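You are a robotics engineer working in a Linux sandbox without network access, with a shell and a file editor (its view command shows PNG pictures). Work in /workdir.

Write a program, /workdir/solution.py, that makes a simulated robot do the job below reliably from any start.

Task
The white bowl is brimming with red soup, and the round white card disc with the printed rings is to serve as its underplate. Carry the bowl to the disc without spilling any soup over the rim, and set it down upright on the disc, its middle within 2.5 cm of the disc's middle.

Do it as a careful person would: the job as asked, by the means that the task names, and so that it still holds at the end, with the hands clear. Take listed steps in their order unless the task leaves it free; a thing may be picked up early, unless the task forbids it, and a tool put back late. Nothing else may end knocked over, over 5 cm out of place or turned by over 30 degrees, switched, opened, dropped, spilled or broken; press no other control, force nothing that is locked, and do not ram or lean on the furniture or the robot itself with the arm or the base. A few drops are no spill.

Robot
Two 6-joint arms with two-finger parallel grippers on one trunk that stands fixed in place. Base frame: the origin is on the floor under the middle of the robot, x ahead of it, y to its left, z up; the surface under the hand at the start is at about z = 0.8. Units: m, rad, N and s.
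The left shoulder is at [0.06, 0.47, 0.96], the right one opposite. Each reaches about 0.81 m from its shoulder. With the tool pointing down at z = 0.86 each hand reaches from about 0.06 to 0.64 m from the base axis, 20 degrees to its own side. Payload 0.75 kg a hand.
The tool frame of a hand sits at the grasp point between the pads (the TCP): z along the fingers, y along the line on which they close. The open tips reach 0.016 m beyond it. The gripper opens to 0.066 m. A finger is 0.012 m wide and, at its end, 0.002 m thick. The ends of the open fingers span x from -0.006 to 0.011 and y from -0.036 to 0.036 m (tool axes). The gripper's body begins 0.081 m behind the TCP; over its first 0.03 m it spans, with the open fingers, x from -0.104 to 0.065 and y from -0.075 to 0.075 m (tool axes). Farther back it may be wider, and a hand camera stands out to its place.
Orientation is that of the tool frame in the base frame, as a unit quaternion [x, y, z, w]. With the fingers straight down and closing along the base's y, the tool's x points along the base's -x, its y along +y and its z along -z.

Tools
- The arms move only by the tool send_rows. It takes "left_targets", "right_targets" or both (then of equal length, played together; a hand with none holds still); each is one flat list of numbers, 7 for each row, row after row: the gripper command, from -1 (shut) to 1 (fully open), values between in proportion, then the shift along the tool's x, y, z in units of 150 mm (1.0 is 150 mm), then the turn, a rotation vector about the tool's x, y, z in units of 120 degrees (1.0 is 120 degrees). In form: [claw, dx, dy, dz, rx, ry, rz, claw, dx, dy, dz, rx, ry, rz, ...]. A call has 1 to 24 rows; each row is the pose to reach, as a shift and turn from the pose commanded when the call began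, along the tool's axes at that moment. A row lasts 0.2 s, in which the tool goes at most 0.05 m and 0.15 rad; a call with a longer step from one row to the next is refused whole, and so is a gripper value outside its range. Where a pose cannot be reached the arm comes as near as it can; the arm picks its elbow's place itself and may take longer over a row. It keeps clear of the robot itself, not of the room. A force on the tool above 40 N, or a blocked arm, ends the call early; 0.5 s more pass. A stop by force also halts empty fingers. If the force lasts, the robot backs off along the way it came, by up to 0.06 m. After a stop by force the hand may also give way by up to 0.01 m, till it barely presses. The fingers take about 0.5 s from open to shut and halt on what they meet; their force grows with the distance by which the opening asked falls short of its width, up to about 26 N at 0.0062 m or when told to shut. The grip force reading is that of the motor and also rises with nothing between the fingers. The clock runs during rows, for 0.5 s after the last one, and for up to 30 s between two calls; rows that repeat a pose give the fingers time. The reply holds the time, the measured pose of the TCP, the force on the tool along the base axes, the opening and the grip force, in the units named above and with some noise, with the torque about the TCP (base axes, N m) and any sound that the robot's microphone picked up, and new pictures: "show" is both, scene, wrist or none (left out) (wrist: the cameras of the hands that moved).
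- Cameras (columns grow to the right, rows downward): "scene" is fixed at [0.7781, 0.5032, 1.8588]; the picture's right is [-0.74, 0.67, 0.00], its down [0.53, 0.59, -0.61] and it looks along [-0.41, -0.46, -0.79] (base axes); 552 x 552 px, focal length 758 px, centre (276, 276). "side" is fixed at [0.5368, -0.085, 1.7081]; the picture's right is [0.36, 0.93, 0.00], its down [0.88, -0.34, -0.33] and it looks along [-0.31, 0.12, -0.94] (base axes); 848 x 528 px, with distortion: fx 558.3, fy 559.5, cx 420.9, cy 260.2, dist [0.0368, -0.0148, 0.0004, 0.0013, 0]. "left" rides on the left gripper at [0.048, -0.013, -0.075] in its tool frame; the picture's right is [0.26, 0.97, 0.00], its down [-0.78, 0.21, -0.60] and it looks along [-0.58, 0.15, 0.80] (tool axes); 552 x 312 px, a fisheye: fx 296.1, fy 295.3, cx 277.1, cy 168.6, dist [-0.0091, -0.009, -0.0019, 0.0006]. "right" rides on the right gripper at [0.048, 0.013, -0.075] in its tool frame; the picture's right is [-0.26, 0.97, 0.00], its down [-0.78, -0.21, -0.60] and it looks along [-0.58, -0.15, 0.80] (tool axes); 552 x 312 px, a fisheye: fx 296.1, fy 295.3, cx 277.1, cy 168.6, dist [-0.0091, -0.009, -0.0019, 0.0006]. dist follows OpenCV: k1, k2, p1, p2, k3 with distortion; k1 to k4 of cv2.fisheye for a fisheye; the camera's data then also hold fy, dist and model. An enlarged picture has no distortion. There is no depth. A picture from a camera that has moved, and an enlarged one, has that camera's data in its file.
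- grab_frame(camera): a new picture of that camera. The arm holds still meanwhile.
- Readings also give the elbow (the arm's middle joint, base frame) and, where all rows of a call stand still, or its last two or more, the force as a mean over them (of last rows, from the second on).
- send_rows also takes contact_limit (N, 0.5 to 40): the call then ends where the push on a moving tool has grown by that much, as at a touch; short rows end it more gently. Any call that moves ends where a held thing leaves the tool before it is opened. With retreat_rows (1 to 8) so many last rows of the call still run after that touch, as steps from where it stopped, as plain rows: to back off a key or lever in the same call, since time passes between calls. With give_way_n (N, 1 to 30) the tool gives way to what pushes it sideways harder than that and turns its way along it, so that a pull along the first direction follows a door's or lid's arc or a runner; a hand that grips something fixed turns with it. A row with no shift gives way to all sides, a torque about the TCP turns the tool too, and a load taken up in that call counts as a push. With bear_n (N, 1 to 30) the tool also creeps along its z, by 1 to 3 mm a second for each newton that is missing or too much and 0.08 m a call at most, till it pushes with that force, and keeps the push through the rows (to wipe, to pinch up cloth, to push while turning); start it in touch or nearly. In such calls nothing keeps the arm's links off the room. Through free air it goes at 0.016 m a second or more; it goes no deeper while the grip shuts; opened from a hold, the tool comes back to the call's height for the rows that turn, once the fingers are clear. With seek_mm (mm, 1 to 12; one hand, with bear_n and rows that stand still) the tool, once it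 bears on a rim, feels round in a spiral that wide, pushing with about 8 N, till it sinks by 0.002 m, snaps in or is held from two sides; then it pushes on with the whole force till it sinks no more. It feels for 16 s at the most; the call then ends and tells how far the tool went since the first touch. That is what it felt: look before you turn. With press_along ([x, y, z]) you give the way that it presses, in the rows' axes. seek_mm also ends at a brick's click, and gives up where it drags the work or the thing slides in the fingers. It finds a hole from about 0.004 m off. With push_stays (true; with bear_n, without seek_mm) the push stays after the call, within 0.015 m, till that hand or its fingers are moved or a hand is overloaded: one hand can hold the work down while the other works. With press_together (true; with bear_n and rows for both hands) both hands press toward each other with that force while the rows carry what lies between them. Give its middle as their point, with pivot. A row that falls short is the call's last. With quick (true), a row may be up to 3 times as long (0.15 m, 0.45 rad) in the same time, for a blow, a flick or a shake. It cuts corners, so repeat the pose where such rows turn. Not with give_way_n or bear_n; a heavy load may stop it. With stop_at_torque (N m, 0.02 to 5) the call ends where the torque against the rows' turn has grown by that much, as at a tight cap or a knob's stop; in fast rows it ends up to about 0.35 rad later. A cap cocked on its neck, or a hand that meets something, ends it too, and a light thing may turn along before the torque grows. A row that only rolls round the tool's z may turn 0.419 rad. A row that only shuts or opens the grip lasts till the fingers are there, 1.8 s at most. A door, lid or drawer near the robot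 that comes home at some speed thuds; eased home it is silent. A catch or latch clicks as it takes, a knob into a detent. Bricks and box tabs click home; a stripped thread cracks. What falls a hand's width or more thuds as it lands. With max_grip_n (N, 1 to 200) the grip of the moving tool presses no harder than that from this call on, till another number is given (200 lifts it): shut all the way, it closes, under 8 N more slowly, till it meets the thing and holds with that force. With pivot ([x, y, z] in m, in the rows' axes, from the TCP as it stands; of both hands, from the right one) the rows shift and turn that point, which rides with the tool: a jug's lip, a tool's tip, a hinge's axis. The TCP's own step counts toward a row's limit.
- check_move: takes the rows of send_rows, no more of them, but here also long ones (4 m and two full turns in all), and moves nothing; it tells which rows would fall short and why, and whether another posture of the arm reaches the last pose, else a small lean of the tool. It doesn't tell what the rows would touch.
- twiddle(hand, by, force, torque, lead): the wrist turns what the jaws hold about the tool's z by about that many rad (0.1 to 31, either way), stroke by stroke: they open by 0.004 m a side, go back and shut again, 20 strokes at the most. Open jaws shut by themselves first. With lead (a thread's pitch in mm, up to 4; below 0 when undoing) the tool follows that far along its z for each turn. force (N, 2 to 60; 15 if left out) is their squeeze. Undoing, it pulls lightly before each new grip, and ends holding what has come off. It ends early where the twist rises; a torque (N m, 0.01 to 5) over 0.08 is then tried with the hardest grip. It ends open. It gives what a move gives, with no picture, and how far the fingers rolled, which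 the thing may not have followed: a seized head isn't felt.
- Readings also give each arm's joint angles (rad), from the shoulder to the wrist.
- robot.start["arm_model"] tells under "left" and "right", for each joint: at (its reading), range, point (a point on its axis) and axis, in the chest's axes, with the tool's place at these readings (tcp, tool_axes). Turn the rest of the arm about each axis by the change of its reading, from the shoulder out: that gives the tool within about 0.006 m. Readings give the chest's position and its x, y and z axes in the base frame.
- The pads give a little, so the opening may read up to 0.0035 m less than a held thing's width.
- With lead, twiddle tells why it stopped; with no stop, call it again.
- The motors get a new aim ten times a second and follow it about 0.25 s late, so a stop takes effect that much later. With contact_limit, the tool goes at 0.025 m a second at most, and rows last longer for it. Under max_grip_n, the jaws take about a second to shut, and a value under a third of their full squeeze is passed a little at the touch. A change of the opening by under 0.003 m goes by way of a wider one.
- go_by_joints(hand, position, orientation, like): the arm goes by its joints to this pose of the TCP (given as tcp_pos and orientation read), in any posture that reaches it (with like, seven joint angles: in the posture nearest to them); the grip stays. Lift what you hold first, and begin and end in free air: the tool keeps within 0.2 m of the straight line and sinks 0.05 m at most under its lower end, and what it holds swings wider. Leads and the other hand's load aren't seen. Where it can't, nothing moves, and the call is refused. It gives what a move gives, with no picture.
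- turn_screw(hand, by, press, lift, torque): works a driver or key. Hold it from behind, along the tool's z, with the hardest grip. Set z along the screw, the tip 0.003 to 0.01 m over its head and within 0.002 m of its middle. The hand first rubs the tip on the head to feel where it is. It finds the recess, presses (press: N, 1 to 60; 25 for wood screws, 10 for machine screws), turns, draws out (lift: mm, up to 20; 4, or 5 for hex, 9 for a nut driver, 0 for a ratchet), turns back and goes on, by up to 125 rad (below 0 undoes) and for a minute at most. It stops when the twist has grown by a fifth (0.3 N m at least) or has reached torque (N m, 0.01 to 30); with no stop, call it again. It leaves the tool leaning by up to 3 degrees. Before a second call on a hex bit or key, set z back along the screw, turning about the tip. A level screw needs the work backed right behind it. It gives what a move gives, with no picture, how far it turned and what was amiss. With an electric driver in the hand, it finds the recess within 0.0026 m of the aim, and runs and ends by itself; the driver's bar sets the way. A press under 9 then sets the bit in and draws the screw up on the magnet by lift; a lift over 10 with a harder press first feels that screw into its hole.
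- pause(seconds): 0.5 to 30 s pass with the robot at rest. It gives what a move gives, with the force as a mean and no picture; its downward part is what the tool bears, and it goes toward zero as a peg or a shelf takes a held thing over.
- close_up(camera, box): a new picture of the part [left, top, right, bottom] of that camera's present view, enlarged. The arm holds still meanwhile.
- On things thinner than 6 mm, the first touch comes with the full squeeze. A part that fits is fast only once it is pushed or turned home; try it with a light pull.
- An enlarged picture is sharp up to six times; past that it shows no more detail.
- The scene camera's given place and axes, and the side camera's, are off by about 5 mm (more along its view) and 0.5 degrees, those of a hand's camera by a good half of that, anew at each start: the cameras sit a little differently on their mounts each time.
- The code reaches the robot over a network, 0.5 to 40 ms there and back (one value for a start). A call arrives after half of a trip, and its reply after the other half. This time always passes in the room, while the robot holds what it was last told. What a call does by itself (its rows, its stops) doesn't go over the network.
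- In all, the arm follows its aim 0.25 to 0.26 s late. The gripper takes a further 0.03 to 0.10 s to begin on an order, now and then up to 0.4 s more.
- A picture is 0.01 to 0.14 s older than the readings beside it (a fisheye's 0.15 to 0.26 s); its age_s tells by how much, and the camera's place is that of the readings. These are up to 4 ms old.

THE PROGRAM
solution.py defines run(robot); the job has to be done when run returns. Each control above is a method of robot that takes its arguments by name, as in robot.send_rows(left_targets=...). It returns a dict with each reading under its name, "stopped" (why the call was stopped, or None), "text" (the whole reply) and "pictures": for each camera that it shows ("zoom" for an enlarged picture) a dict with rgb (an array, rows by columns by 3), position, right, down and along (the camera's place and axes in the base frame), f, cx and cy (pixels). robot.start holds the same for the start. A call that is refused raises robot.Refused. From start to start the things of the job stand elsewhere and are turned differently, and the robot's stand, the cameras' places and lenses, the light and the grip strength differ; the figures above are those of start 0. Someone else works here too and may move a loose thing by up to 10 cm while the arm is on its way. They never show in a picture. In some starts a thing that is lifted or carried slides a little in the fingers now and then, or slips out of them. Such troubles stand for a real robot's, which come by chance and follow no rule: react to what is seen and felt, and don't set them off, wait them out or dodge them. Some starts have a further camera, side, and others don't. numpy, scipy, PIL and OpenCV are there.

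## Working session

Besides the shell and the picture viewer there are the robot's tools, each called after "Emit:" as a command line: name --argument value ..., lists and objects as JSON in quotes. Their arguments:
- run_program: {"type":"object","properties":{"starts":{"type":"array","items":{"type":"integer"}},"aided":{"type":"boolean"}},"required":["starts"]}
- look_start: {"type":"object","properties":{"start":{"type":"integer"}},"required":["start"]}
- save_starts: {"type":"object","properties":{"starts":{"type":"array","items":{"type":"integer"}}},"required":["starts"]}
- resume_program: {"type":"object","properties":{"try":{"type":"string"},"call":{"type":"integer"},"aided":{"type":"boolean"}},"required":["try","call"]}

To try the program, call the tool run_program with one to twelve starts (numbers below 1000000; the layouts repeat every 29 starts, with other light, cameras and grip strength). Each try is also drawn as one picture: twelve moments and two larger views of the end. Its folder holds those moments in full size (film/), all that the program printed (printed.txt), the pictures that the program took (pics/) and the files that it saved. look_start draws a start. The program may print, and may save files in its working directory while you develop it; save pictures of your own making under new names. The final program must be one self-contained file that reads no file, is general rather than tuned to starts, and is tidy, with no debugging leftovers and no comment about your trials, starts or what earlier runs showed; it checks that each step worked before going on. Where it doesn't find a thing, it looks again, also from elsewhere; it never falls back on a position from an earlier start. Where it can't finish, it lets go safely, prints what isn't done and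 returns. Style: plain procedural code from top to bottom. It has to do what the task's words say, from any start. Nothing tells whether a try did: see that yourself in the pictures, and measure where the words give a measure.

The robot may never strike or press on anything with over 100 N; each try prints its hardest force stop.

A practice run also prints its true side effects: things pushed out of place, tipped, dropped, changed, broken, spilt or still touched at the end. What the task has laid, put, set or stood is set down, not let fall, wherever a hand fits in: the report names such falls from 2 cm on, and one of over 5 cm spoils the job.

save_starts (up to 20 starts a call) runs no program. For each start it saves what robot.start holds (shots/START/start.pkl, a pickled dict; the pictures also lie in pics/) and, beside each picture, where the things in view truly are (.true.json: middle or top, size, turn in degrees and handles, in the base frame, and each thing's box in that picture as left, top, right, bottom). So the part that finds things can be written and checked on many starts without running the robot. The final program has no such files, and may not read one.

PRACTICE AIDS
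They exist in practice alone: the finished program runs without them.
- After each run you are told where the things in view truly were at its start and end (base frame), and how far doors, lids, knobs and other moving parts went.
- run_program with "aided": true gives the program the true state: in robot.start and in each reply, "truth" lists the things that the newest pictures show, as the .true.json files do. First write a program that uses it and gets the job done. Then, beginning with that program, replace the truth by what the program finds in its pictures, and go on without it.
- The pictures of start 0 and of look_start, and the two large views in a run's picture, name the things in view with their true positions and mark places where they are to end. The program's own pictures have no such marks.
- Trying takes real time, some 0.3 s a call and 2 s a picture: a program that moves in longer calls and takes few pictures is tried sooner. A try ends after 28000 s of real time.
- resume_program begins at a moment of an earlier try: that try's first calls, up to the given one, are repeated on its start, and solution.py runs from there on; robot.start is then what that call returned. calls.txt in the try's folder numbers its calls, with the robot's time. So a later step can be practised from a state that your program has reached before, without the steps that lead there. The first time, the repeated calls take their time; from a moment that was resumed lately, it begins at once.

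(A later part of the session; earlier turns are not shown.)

Emit:
run_program --starts '[120,121,122,123,124,125,126,127,128,129,130,131]'

```text
start 120: the program ran to its end; ended at 183 s after 161 calls; force stops 0; side effects: none; picture: runs/043_start120/film.png
truly, at the start (base frame, m): bead bowl middle [0.466, -0.122, 0.826], turned 65.0 degrees; braiding disc middle [0.531, 0.119, 0.801], turned 102.0 degrees; gift box lid middle [0.545, 0.355, 0.824], turned -86.0 degrees; gift box middle [0.545, 0.355, 0.815], turned -86.0 degrees; crimp bead packet middle [0.695, -0.046, 0.802], turned -90.0 degrees; eye pin bag middle [0.717, -0.108, 0.801], turned -90.0 degrees; steel bench block middle [0.545, -0.47, 0.81], turned -85.0 degrees; drop earring middle [0.72, -0.021, 0.806], turned -90.0 degrees
truly, at the end (base frame, m): bead bowl middle [0.535, 0.119, 0.827], turned 80.0 degrees; braiding disc middle [0.532, 0.118, 0.801], turned 102.0 degrees; gift box lid middle [0.545, 0.355, 0.824], turned -86.0 degrees; chasing hammer middle [0.273, -0.697, 0.812], turned 88.0 degrees; steel bench block middle [0.545, -0.47, 0.81], turned -85.0 degrees; gift box middle [0.545, 0.355, 0.815], turned -86.0 degrees; order card middle [0.385, -0.635, 0.8], turned -87.0 degrees; rubber stamp middle [0.54, -0.58, 0.839], turned -10.0 degrees; silver bangle middle [0.545, 0.53, 0.804], turned -90.0 degrees; resin pendant middle [0.613, 0.473, 0.803], turned -30.0 degrees; copper blank middle [0.615, -0.475, 0.801], turned -90.0 degrees; silver ring middle [0.615, 0.53, 0.803], turned -90.0 degrees; copper wire reel middle [0.64, 0.385, 0.81], turned -90.0 degrees
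truly, parts that move: spray bottle trigger turns from 0 (shut) to 20 (open) degrees: -0 at the start, -0 to -0 on the way, -0 at the end; dark bracelet last link turns from 0 (shut) to 100 (open) degrees: -0 at the start, -0 to -0 on the way, -0 at the end; green bag zip turns from 0 (shut) to 80 (open) degrees: -0 at the start, -0 to -0 on the way, -0 at the end; earring hook turns from 0 (shut) to 80 (open) degrees: 0 at the start, 0 to 0 on the way, 0 at the end; dark bracelet tenth link turns from 0 (shut) to 100 (open) degrees: -0 at the start, -0 to -0 on the way, -0 at the end; eye pin bag zip turns from 0 (shut) to 80 (open) degrees: -0 at the start, -0 to -0 on the way, -0 at the end; tweezer leg turns from 0 (shut) to 8 (open) degrees: -0 at the start, -0 to -0 on the way, -0 at the end; head pin bag zip turns from 0 (shut) to 80 (open) degrees: -0 at the start, -0 to -0 on the way, -0 at the end
The bowl stands on the disc, about 3 mm from its middle.

start 121: the program ran to its end; ended at 108 s after 98 calls; force stops 0; side effects: none; picture: runs/043_start121/film.png
truly, at the start (base frame, m): bead bowl middle [0.457, -0.06, 0.826], turned -154.0 degrees; braiding disc middle [0.499, 0.096, 0.801], turned 58.0 degrees; gift box lid middle [0.545, 0.355, 0.824], turned -86.0 degrees; gift box middle [0.545, 0.355, 0.815], turned -86.0 degrees; crimp bead packet middle [0.695, -0.046, 0.802], turned -90.0 degrees; dip dish middle [0.655, 0.3, 0.815], turned -90.0 degrees; eye pin bag middle [0.717, -0.108, 0.801], turned -90.0 degrees
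truly, at the end (base frame, m): bead bowl middle [0.502, 0.093, 0.827], turned -138.0 degrees; braiding disc middle [0.501, 0.095, 0.801], turned 58.0 degrees; spray bottle middle [0.305, 0.625, 0.935], turned 180.0 degrees; gift box lid middle [0.545, 0.355, 0.824], turned -86.0 degrees; sponge middle [0.415, 0.625, 0.816]; chasing hammer middle [0.273, -0.697, 0.812], turned 88.0 degrees; steel bench block middle [0.545, -0.47, 0.81], turned -85.0 degrees; gift box middle [0.545, 0.355, 0.815], turned -86.0 degrees; order card middle [0.385, -0.635, 0.8], turned -87.0 degrees; silver bangle middle [0.545, 0.53, 0.804], turned -90.0 degrees; rubber stamp middle [0.54, -0.58, 0.839], turned -10.0 degrees; measuring jug middle [0.335, 0.77, 0.872], turned 110.0 degrees; resin pendant middle [0.613, 0.473, 0.803], turned -30.0 degrees; copper blank middle [0.615, -0.475, 0.801], turned -90.0 degrees; silver ring middle [0.615, 0.53, 0.803], turned -90.0 degrees; copper wire reel middle [0.64, 0.385, 0.81], turned -90.0 degrees
truly, parts that move: spray bottle trigger turns from 0 (shut) to 20 (open) degrees: -0 at the start, -0 to -0 on the way, -0 at the end; tweezer leg turns from 0 (shut) to 8 (open) degrees: -0 at the start, -0 to -0 on the way, -0 at the end; dark bracelet last link turns from 0 (shut) to 100 (open) degrees: -0 at the start, -0 to -0 on the way, -0 at the end; eye pin bag zip turns from 0 (shut) to 80 (open) degrees: -0 at the start, -0 to -0 on the way, -0 at the end; head pin bag zip turns from 0 (shut) to 80 (open) degrees: -0 at the start, -0 to -0 on the way, -0 at the end; amber bracelet first link turns from 0 (shut) to 100 (open) degrees: -0 at the start, -0 to -0 on the way, -0 at the end
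The bowl stands on the disc, about 3 mm from its middle.

start 122: the program ran to its end; ended at 101 s after 91 calls; force stops 0; side effects: none; picture: runs/043_start122/film.png
truly, at the start (base frame, m): bead bowl middle [0.37, 0.014, 0.826], turned 68.0 degrees; braiding disc middle [0.5, 0.17, 0.801], turned -128.0 degrees; gift box lid middle [0.545, 0.355, 0.824], turned -86.0 degrees; gift box middle [0.545, 0.355, 0.815], turned -86.0 degrees; spray bottle trigger middle [0.342, 0.625, 1.025], turned to -0.0 degrees (shut 0.0, open 20.0); spray bottle middle [0.305, 0.625, 0.935], turned 180.0 degrees; crimp bead packet middle [0.695, -0.046, 0.802], turned -90.0 degrees; dip dish middle [0.655, 0.3, 0.815], turned -90.0 degrees; copper wire reel middle [0.64, 0.385, 0.81], turned -90.0 degrees; eye pin bag middle [0.717, -0.108, 0.801], turned -90.0 degrees
truly, at the end (base frame, m): bead bowl middle [0.504, 0.168, 0.827], turned 82.0 degrees; braiding disc middle [0.503, 0.169, 0.801], turned -128.0 degrees; spray bottle trigger middle [0.342, 0.625, 1.025], turned to -0.0 degrees (shut 0.0, open 20.0); spray bottle middle [0.305, 0.625, 0.935], turned 180.0 degrees; gift box lid middle [0.545, 0.355, 0.824], turned -86.0 degrees; sponge middle [0.415, 0.625, 0.816]; gift box middle [0.545, 0.355, 0.815], turned -86.0 degrees; chasing hammer middle [0.273, -0.697, 0.812], turned 88.0 degrees; steel bench block middle [0.545, -0.47, 0.81], turned -85.0 degrees; order card middle [0.385, -0.635, 0.8], turned -87.0 degrees; silver bangle middle [0.545, 0.53, 0.804], turned -90.0 degrees; rubber stamp middle [0.54, -0.58, 0.839], turned -10.0 degrees; resin pendant middle [0.613, 0.473, 0.803], turned -30.0 degrees; measuring jug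 middle [0.335, 0.77, 0.872], turned 110.0 degrees; copper blank middle [0.615, -0.475, 0.801], turned -90.0 degrees; copper wire reel middle [0.64, 0.385, 0.81], turned -90.0 degrees
truly, parts that move: spray bottle trigger turns from 0 (shut) to 20 (open) degrees: -0 at the start, -0 to -0 on the way, -0 at the end; tweezer leg turns from 0 (shut) to 8 (open) degrees: -0 at the start, -0 to -0 on the way, -0 at the end; head pin bag zip turns from 0 (shut) to 80 (open) degrees: -0 at the start, -0 to -0 on the way, -0 at the end; amber bracelet first link turns from 0 (shut) to 100 (open) degrees: -0 at the start, -0 to -0 on the way, -0 at the end
The bowl stands on the disc, about 3 mm from its middle.

start 123: the program ran to its end; ended at 104 s after 95 calls; force stops 0; side effects: none; picture: runs/043_start123/film.png
truly, at the start (base frame, m): bead bowl middle [0.407, -0.082, 0.826], turned 46.0 degrees; braiding disc middle [0.453, 0.121, 0.801], turned -49.0 degrees; gift box lid middle [0.545, 0.355, 0.824], turned -86.0 degrees; gift box middle [0.545, 0.355, 0.815], turned -86.0 degrees; dip dish middle [0.655, 0.3, 0.815], turned -90.0 degrees; crimp tube packet middle [0.703, 0.032, 0.804], turned -90.0 degrees; tweezers middle [0.712, 0.157, 0.803], turned -90.0 degrees; copper wire reel middle [0.64, 0.385, 0.81], turned -90.0 degrees; tweezer leg middle [0.723, 0.159, 0.803], turned to -0.0 degrees (shut 0.0, open 8.0); head pin bag middle [0.731, 0.105, 0.803], turned -90.0 degrees
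truly, at the end (base frame, m): bead bowl middle [0.454, 0.121, 0.827], turned 57.0 degrees; braiding disc middle [0.455, 0.119, 0.801], turned -49.0 degrees; spray bottle trigger middle [0.342, 0.625, 1.025], turned to -0.0 degrees (shut 0.0, open 20.0); spray bottle middle [0.305, 0.625, 0.935], turned 180.0 degrees; gift box lid middle [0.545, 0.355, 0.824], turned -86.0 degrees; sponge middle [0.415, 0.625, 0.816]; chasing hammer middle [0.273, -0.697, 0.812], turned 88.0 degrees; steel bench block middle [0.545, -0.47, 0.81], turned -85.0 degrees; gift box middle [0.545, 0.355, 0.815], turned -86.0 degrees; order card middle [0.385, -0.635, 0.8], turned -87.0 degrees; rubber stamp middle [0.54, -0.58, 0.839], turned -10.0 degrees; silver bangle middle [0.545, 0.53, 0.804], turned -90.0 degrees; measuring jug middle [0.335, 0.77, 0.872], turned 110.0 degrees; resin pendant middle [0.613, 0.473, 0.803], turned -30.0 degrees; copper blank middle [0.615, -0.475, 0.801], turned -90.0 degrees; silver ring middle [0.615, 0.53, 0.803], turned -90.0 degrees
truly, parts that move: tweezer leg turns from 0 (shut) to 8 (open) degrees: -0 at the start, -0 to -0 on the way, -0 at the end; spray bottle trigger turns from 0 (shut) to 20 (open) degrees: -0 at the start, -0 to -0 on the way, -0 at the end; dark bracelet last link turns from 0 (shut) to 100 (open) degrees: -0 at the start, -0 to -0 on the way, -0 at the end; eye pin bag zip turns from 0 (shut) to 80 (open) degrees: -0 at the start, -0 to -0 on the way, -0 at the end; head pin bag zip turns from 0 (shut) to 80 (open) degrees: -0 at the start, -0 to -0 on the way, -0 at the end
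The bowl stands on the disc, about 2 mm from its middle.

start 124: the program ran to its end; ended at 171 s after 156 calls; force stops 0; side effects: none; picture: runs/043_start124/film.png
truly, at the start (base frame, m): bead bowl middle [0.449, -0.158, 0.826], turned -83.0 degrees; braiding disc middle [0.504, 0.073, 0.801], turned 33.0 degrees; steel bench block middle [0.545, -0.42, 0.81], turned -85.0 degrees; copper blank middle [0.615, -0.425, 0.801], turned -90.0 degrees; rubber stamp middle [0.54, -0.53, 0.839], turned -10.0 degrees; leather tag middle [0.662, -0.374, 0.801], turned -96.0 degrees; order card middle [0.385, -0.585, 0.8], turned -87.0 degrees; leather tag middle [0.7, -0.37, 0.801], turned -82.0 degrees; crimp tube packet middle [0.703, 0.082, 0.804], turned -90.0 degrees; crimp bead packet middle [0.695, 0.004, 0.802], turned -90.0 degrees; chasing hammer middle [0.273, -0.647, 0.812], turned 88.0 degrees; gift box lid middle [0.545, 0.405, 0.824], turned -86.0 degrees; gift box middle [0.545, 0.405, 0.815], turned -86.0 degrees; drop earring middle [0.72, 0.03, 0.806], turned -90.0 degrees; head pin bag middle [0.731, 0.155, 0.803], turned -90.0 degrees; eye pin bag middle [0.718, -0.058, 0.801], turned -90.0 degrees
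truly, at the end (base frame, m): bead bowl middle [0.505, 0.072, 0.827], turned -69.0 degrees; braiding disc middle [0.508, 0.07, 0.801], turned 33.0 degrees; spray bottle trigger middle [0.342, 0.675, 1.025], turned to -0.0 degrees (shut 0.0, open 20.0); spray bottle middle [0.305, 0.675, 0.935], turned -180.0 degrees; chasing hammer middle [0.273, -0.647, 0.812], turned 88.0 degrees; order card middle [0.385, -0.585, 0.8], turned -87.0 degrees; gift box lid middle [0.545, 0.405, 0.824], turned -86.0 degrees; rubber stamp middle [0.54, -0.53, 0.839], turned -10.0 degrees; gift box middle [0.545, 0.405, 0.815], turned -86.0 degrees; steel bench block middle [0.545, -0.42, 0.81], turned -85.0 degrees; sponge middle [0.415, 0.675, 0.816]; silver bangle middle [0.545, 0.58, 0.804], turned -90.0 degrees; copper blank middle [0.615, -0.425, 0.801], turned -90.0 degrees; resin pendant middle [0.613, 0.523, 0.803], turned -30.0 degrees; copper wire reel middle [0.64, 0.435, 0.81], turned -90.0 degrees; silver ring middle [0.615, 0.58, 0.803], turned -90.0 degrees
truly, parts that move: spray bottle trigger turns from 0 (shut) to 20 (open) degrees: -0 at the start, -0 to -0 on the way, -0 at the end; eye pin bag zip turns from 0 (shut) to 80 (open) degrees: -0 at the start, -0 to -0 on the way, -0 at the end; green bag zip turns from 0 (shut) to 80 (open) degrees: -0 at the start, -0 to -0 on the way, -0 at the end; dark bracelet last link turns from 0 (shut) to 100 (open) degrees: -0 at the start, -0 to -0 on the way, -0 at the end; earring hook turns from 0 (shut) to 80 (open) degrees: 0 at the start, 0 to 0 on the way, 0 at the end; tweezer leg turns from 0 (shut) to 8 (open) degrees: -0 at the start, -0 to -0 on the way, -0 at the end
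The bowl stands on the disc, about 1 mm from its middle.

start 125: the program ran to its end; ended at 104 s after 94 calls; force stops 0; side effects: none; picture: runs/043_start125/film.png
truly, at the start (base frame, m): bead bowl middle [0.344, 0.009, 0.826], turned 161.0 degrees; braiding disc middle [0.545, 0.172, 0.801], turned -134.0 degrees; gift box lid middle [0.545, 0.355, 0.824], turned -86.0 degrees; gift box middle [0.545, 0.355, 0.815], turned -86.0 degrees; crimp bead packet middle [0.695, -0.046, 0.802], turned -90.0 degrees; eye pin bag middle [0.717, -0.108, 0.801], turned -90.0 degrees; crimp tube packet middle [0.703, 0.032, 0.804], turned -90.0 degrees; drop earring middle [0.72, -0.021, 0.806], turned -90.0 degrees; toggle bar middle [0.731, -0.051, 0.802], turned -90.0 degrees
truly, at the end (base frame, m): bead bowl middle [0.546, 0.173, 0.827], turned -174.0 degrees; braiding disc middle [0.546, 0.171, 0.801], turned -134.0 degrees; spray bottle middle [0.305, 0.625, 0.935], turned 180.0 degrees; gift box lid middle [0.545, 0.355, 0.824], turned -86.0 degrees; sponge middle [0.415, 0.625, 0.816]; chasing hammer middle [0.273, -0.697, 0.812], turned 88.0 degrees; steel bench block middle [0.545, -0.47, 0.81], turned -85.0 degrees; gift box middle [0.545, 0.355, 0.815], turned -86.0 degrees; order card middle [0.385, -0.635, 0.8], turned -87.0 degrees; rubber stamp middle [0.54, -0.58, 0.839], turned -10.0 degrees; silver bangle middle [0.545, 0.53, 0.804], turned -90.0 degrees; measuring jug middle [0.335, 0.77, 0.872], turned 110.0 degrees; resin pendant middle [0.613, 0.473, 0.803], turned -30.0 degrees; copper blank middle [0.615, -0.475, 0.801], turned -90.0 degrees; silver ring middle [0.615, 0.53, 0.803], turned -90.0 degrees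; copper wire reel middle [0.64, 0.385, 0.81], turned -90.0 degrees
truly, parts that move: spray bottle trigger turns from 0 (shut) to 20 (open) degrees: -0 at the start, -0 to -0 on the way, -0 at the end; tweezer leg turns from 0 (shut) to 8 (open) degrees: -0 at the start, -0 to -0 on the way, -0 at the end; head pin bag zip turns from 0 (shut) to 80 (open) degrees: -0 at the start, -0 to -0 on the way, -0 at the end; amber bracelet first link turns from 0 (shut) to 100 (open) degrees: -0 at the start, -0 to -0 on the way, -0 at the end
The bowl stands on the disc, about 1 mm from its middle.

start 126: the program ran to its end; ended at 126 s after 111 calls; force stops 0; side effects: none; picture: runs/043_start126/film.png
truly, at the start (base frame, m): bead bowl middle [0.424, -0.229, 0.826], turned 161.0 degrees; braiding disc middle [0.555, -0.004, 0.801], turned 37.0 degrees; steel bench block middle [0.545, -0.52, 0.81], turned -85.0 degrees; gift box lid middle [0.545, 0.305, 0.824], turned -86.0 degrees; gift box middle [0.545, 0.305, 0.815], turned -86.0 degrees
truly, at the end (base frame, m): bead bowl middle [0.556, -0.004, 0.827], turned -173.0 degrees; braiding disc middle [0.558, -0.003, 0.801], turned 37.0 degrees; spray bottle trigger middle [0.342, 0.575, 1.025], turned to -0.0 degrees (shut 0.0, open 20.0); spray bottle middle [0.305, 0.575, 0.935], turned -180.0 degrees; sponge middle [0.415, 0.575, 0.816]; gift box lid middle [0.545, 0.305, 0.824], turned -86.0 degrees; measuring jug middle [0.335, 0.72, 0.872], turned 110.0 degrees; silver bangle middle [0.545, 0.48, 0.804], turned -90.0 degrees; steel bench block middle [0.545, -0.52, 0.81], turned -85.0 degrees; gift box middle [0.545, 0.305, 0.815], turned -86.0 degrees; chasing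 hammer middle [0.273, -0.747, 0.812], turned 88.0 degrees; order card middle [0.385, -0.685, 0.8], turned -87.0 degrees; rubber stamp middle [0.54, -0.63, 0.839], turned -10.0 degrees; resin pendant middle [0.613, 0.423, 0.803], turned -30.0 degrees; silver ring middle [0.615, 0.48, 0.803], turned -90.0 degrees; copper blank middle [0.615, -0.525, 0.801], turned -90.0 degrees
truly, parts that move: spray bottle trigger turns from 0 (shut) to 20 (open) degrees: -0 at the start, -0 to -0 on the way, -0 at the end; eye pin bag zip turns from 0 (shut) to 80 (open) degrees: -0 at the start, -0 to -0 on the way, -0 at the end; dark bracelet last link turns from 0 (shut) to 100 (open) degrees: -0 at the start, -0 to -0 on the way, -0 at the end; earring hook turns from 0 (shut) to 80 (open) degrees: 0 at the start, 0 to 0 on the way, 0 at the end; green bag zip turns from 0 (shut) to 80 (open) degrees: -0 at the start, -0 to -0 on the way, -0 at the end
The bowl stands on the disc, about 1 mm from its middle.

start 127: the program ran to its end; ended at 190 s after 170 calls; force stops 0; side effects: none; picture: runs/043_start127/film.png
truly, at the start (base frame, m): bead bowl middle [0.369, -0.291, 0.826], turned -9.0 degrees; braiding disc middle [0.465, 0.094, 0.801], turned -115.0 degrees; gift box lid middle [0.545, 0.305, 0.824], turned -86.0 degrees; gift box middle [0.545, 0.305, 0.815], turned -86.0 degrees; steel bench block middle [0.545, -0.52, 0.81], turned -85.0 degrees; crimp tube packet middle [0.703, -0.018, 0.804], turned -90.0 degrees; dip dish middle [0.655, 0.25, 0.815], turned -90.0 degrees; head pin middle [0.713, 0.062, 0.803], turned -90.0 degrees; head pin middle [0.715, 0.057, 0.803], turned -90.0 degrees; crimp bead packet middle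 [0.695, -0.096, 0.802], turned -90.0 degrees; tweezers middle [0.712, 0.107, 0.803], turned -90.0 degrees; head pin bag middle [0.731, 0.055, 0.803], turned -90.0 degrees; eye pin bag middle [0.717, -0.158, 0.801], turned -90.0 degrees; tweezer leg middle [0.723, 0.109, 0.803], turned to -0.0 degrees (shut 0.0, open 8.0); drop earring middle [0.72, -0.071, 0.806], turned -90.0 degrees
truly, at the end (base frame, m): bead bowl middle [0.469, 0.092, 0.827], turned 37.0 degrees; braiding disc middle [0.47, 0.096, 0.801], turned -114.0 degrees; spray bottle middle [0.305, 0.575, 0.935], turned 180.0 degrees; gift box lid middle [0.545, 0.305, 0.824], turned -86.0 degrees; measuring jug middle [0.335, 0.72, 0.872], turned 110.0 degrees; silver bangle middle [0.545, 0.48, 0.804], turned -90.0 degrees; steel bench block middle [0.545, -0.52, 0.81], turned -85.0 degrees; gift box middle [0.545, 0.305, 0.815], turned -86.0 degrees; chasing hammer middle [0.273, -0.747, 0.812], turned 88.0 degrees; order card middle [0.385, -0.685, 0.8], turned -87.0 degrees; resin pendant middle [0.613, 0.423, 0.803], turned -30.0 degrees; silver ring middle [0.615, 0.48, 0.803], turned -90.0 degrees; copper blank middle [0.615, -0.525, 0.801], turned -90.0 degrees; copper wire reel middle [0.64, 0.335, 0.81], turned -90.0 degrees
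truly, parts that move: tweezer leg turns from 0 (shut) to 8 (open) degrees: -0 at the start, -0 to -0 on the way, -0 at the end; eye pin bag zip turns from 0 (shut) to 80 (open) degrees: -0 at the start, -0 to -0 on the way, -0 at the end; dark bracelet last link turns from 0 (shut) to 100 (open) degrees: -0 at the start, -0 to -0 on the way, -0 at the end; earring hook turns from 0 (shut) to 80 (open) degrees: 0 at the start, 0 to 0 on the way, 0 at the end; head pin bag zip turns from 0 (shut) to 80 (open) degrees: -0 at the start, -0 to -0 on the way, -0 at the end; amber bracelet first link turns from 0 (shut) to 100 (open) degrees: -0 at the start, -0 to -0 on the way, -0 at the end
The bowl stands on the disc, about 2 mm from its middle.

start 128: the program ran to its end; ended at 106 s after 93 calls; force stops 0; side effects: none; picture: runs/043_start128/film.png
truly, at the start (base frame, m): bead bowl middle [0.38, 0.018, 0.826], turned -172.0 degrees; braiding disc middle [0.59, 0.157, 0.801], turned 36.0 degrees; gift box lid middle [0.545, 0.355, 0.824], turned -86.0 degrees; gift box middle [0.545, 0.355, 0.815], turned -86.0 degrees; spray bottle trigger middle [0.342, 0.625, 1.025], turned to -0.0 degrees (shut 0.0, open 20.0)
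truly, at the end (base frame, m): bead bowl middle [0.59, 0.155, 0.827], turned -143.0 degrees; braiding disc middle [0.593, 0.156, 0.801], turned 36.0 degrees; spray bottle middle [0.305, 0.625, 0.935], turned 180.0 degrees; gift box lid middle [0.545, 0.355, 0.824], turned -86.0 degrees; sponge middle [0.415, 0.625, 0.816]; chasing hammer middle [0.273, -0.697, 0.812], turned 88.0 degrees; steel bench block middle [0.545, -0.47, 0.81], turned -85.0 degrees; gift box middle [0.545, 0.355, 0.815], turned -86.0 degrees; order card middle [0.385, -0.635, 0.8], turned -87.0 degrees; rubber stamp middle [0.54, -0.58, 0.839], turned -10.0 degrees; silver bangle middle [0.545, 0.53, 0.804], turned -90.0 degrees; measuring jug middle [0.335, 0.77, 0.872], turned 110.0 degrees; resin pendant middle [0.613, 0.473, 0.803], turned -30.0 degrees; copper blank middle [0.615, -0.475, 0.801], turned -90.0 degrees; silver ring middle [0.615, 0.53, 0.803], turned -90.0 degrees; copper wire reel middle [0.64, 0.385, 0.81], turned -90.0 degrees
truly, parts that move: spray bottle trigger turns from 0 (shut) to 20 (open) degrees: -0 at the start, -0 to -0 on the way, -0 at the end; tweezer leg turns from 0 (shut) to 8 (open) degrees: -0 at the start, -0 to -0 on the way, -0 at the end; head pin bag zip turns from 0 (shut) to 80 (open) degrees: -0 at the start, -0 to -0 on the way, -0 at the end; amber bracelet first link turns from 0 (shut) to 100 (open) degrees: -0 at the start, -0 to -0 on the way, -0 at the end
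The bowl stands on the disc, about 3 mm from its middle.

start 129: the program ran to its end; ended at 99 s after 86 calls; force stops 0; side effects: none; picture: runs/043_start129/film.png
truly, at the start (base frame, m): bead bowl middle [0.326, -0.038, 0.826], turned 26.0 degrees; braiding disc middle [0.48, 0.032, 0.801], turned -118.0 degrees; gift box lid middle [0.545, 0.355, 0.824], turned -86.0 degrees; gift box middle [0.545, 0.355, 0.815], turned -86.0 degrees; dip dish middle [0.655, 0.3, 0.815], turned -90.0 degrees; copper wire reel middle [0.64, 0.385, 0.81], turned -90.0 degrees; crimp tube packet middle [0.703, 0.032, 0.804], turned -90.0 degrees; tweezers middle [0.712, 0.157, 0.803], turned -90.0 degrees; tweezer leg middle [0.723, 0.159, 0.803], turned to -0.0 degrees (shut 0.0, open 8.0)
truly, at the end (base frame, m): bead bowl middle [0.485, 0.031, 0.827], turned 44.0 degrees; braiding disc middle [0.482, 0.03, 0.801], turned -117.0 degrees; spray bottle middle [0.305, 0.625, 0.935], turned 180.0 degrees; gift box lid middle [0.545, 0.355, 0.824], turned -86.0 degrees; sponge middle [0.415, 0.625, 0.816]; chasing hammer middle [0.273, -0.697, 0.812], turned 88.0 degrees; steel bench block middle [0.545, -0.47, 0.81], turned -85.0 degrees; gift box middle [0.545, 0.355, 0.815], turned -86.0 degrees; order card middle [0.385, -0.635, 0.8], turned -87.0 degrees; rubber stamp middle [0.54, -0.58, 0.839], turned -10.0 degrees; silver bangle middle [0.545, 0.53, 0.804], turned -90.0 degrees; measuring jug middle [0.335, 0.77, 0.872], turned 110.0 degrees; copper blank middle [0.615, -0.475, 0.801], turned -90.0 degrees; copper wire reel middle [0.64, 0.385, 0.81], turned -90.0 degrees; leather tag middle [0.662, -0.424, 0.801], turned -96.0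 degrees
truly, parts that move: tweezer leg turns from 0 (shut) to 8 (open) degrees: -0 at the start, -0 to -0 on the way, -0 at the end; dark bracelet last link turns from 0 (shut) to 100 (open) degrees: -0 at the start, -0 to -0 on the way, -0 at the end; dark bracelet fifth link turns from 0 (shut) to 100 (open) degrees: -0 at the start, -0 to -0 on the way, -0 at the end; eye pin bag zip turns from 0 (shut) to 80 (open) degrees: -0 at the start, -0 to -0 on the way, -0 at the end
The bowl stands on the disc, about 3 mm from its middle.

start 130: the program ran to its end; ended at 107 s after 95 calls; force stops 0; side effects: none; picture: runs/043_start130/film.png
truly, at the start (base frame, m): bead bowl middle [0.455, -0.067, 0.826], turned 11.0 degrees; braiding disc middle [0.571, 0.071, 0.801], turned 52.0 degrees; gift box lid middle [0.595, 0.355, 0.824], turned -86.0 degrees; gift box middle [0.595, 0.355, 0.815], turned -86.0 degrees
truly, at the end (base frame, m): bead bowl middle [0.573, 0.072, 0.827], turned 33.0 degrees; braiding disc middle [0.574, 0.069, 0.801], turned 52.0 degrees; spray bottle trigger middle [0.392, 0.625, 1.025], turned to -0.0 degrees (shut 0.0, open 20.0); spray bottle middle [0.355, 0.625, 0.935], turned 180.0 degrees; chasing hammer middle [0.323, -0.697, 0.812], turned 88.0 degrees; sponge middle [0.465, 0.625, 0.816]; order card middle [0.435, -0.635, 0.8], turned -87.0 degrees; gift box lid middle [0.595, 0.355, 0.824], turned -86.0 degrees; steel bench block middle [0.595, -0.47, 0.81], turned -85.0 degrees; gift box middle [0.595, 0.355, 0.815], turned -86.0 degrees; rubber stamp middle [0.59, -0.58, 0.839], turned -10.0 degrees; measuring jug middle [0.385, 0.77, 0.872], turned 110.0 degrees; silver bangle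 middle [0.595, 0.53, 0.804], turned -90.0 degrees
truly, parts that move: spray bottle trigger turns from 0 (shut) to 20 (open) degrees: -0 at the start, -0 to -0 on the way, -0 at the end; tweezer leg turns from 0 (shut) to 8 (open) degrees: -0 at the start, -0 to -0 on the way, -0 at the end; dark bracelet last link turns from 0 (shut) to 100 (open) degrees: -0 at the start, -0 to -0 on the way, -0 at the end; eye pin bag zip turns from 0 (shut) to 80 (open) degrees: -0 at the start, -0 to -0 on the way, -0 at the end; head pin bag zip turns from 0 (shut) to 80 (open) degrees: -0 at the start, -0 to -0 on the way, -0 at the end
The bowl stands on the disc, about 1 mm from its middle.

start 131: the program ran to its end; ended at 184 s after 166 calls; force stops 0; side effects: none; picture: runs/043_start131/film.png
truly, at the start (base frame, m): bead bowl middle [0.366, -0.117, 0.826], turned 80.0 degrees; braiding disc middle [0.507, 0.1, 0.801], turned 82.0 degrees; gift box lid middle [0.545, 0.355, 0.824], turned -86.0 degrees; gift box middle [0.545, 0.355, 0.815], turned -86.0 degrees; dip dish middle [0.655, 0.3, 0.815], turned -90.0 degrees; crimp tube packet middle [0.703, 0.032, 0.804], turned -90.0 degrees; tweezers middle [0.712, 0.157, 0.803], turned -90.0 degrees; tweezer leg middle [0.723, 0.159, 0.803], turned to -0.0 degrees (shut 0.0, open 8.0); head pin bag middle [0.731, 0.105, 0.803], turned -90.0 degrees; crimp bead packet middle [0.695, -0.046, 0.802], turned -90.0 degrees; steel bench block middle [0.545, -0.47, 0.81], turned -85.0 degrees; copper wire reel middle [0.64, 0.385, 0.81], turned -90.0 degrees
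truly, at the end (base frame, m): bead bowl middle [0.508, 0.099, 0.827], turned 103.0 degrees; braiding disc middle [0.51, 0.098, 0.801], turned 82.0 degrees; spray bottle trigger middle [0.342, 0.625, 1.025], turned to -0.0 degrees (shut 0.0, open 20.0); spray bottle middle [0.305, 0.625, 0.935], turned 180.0 degrees; gift box lid middle [0.545, 0.355, 0.824], turned -86.0 degrees; sponge middle [0.415, 0.625, 0.816]; chasing hammer middle [0.273, -0.697, 0.812], turned 88.0 degrees; gift box middle [0.545, 0.355, 0.815], turned -86.0 degrees; steel bench block middle [0.545, -0.47, 0.81], turned -85.0 degrees; order card middle [0.385, -0.635, 0.8], turned -87.0 degrees; silver bangle middle [0.545, 0.53, 0.804], turned -90.0 degrees; rubber stamp middle [0.54, -0.58, 0.839], turned -10.0 degrees; measuring jug middle [0.335, 0.77, 0.872], turned 110.0 degrees; resin pendant middle [0.613, 0.473, 0.803], turned -30.0 degrees; copper blank middle [0.615, -0.475, 0.801], turned -90.0 degrees; silver ring middle [0.615, 0.53, 0.803], turned -90.0 degrees
truly, parts that move: tweezer leg turns from 0 (shut) to 8 (open) degrees: -0 at the start, -0 to -0 on the way, -0 at the end; spray bottle trigger turns from 0 (shut) to 20 (open) degrees: -0 at the start, -0 to -0 on the way, -0 at the end; eye pin bag zip turns from 0 (shut) to 80 (open) degrees: -0 at the start, -0 to -0 on the way, -0 at the end; dark bracelet last link turns from 0 (shut) to 100 (open) degrees: -0 at the start, -0 to -0 on the way, -0 at the end; head pin bag zip turns from 0 (shut) to 80 (open) degrees: -0 at the start, -0 to -0 on the way, -0 at the end
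The bowl stands on the disc, about 1 mm from its middle.
```

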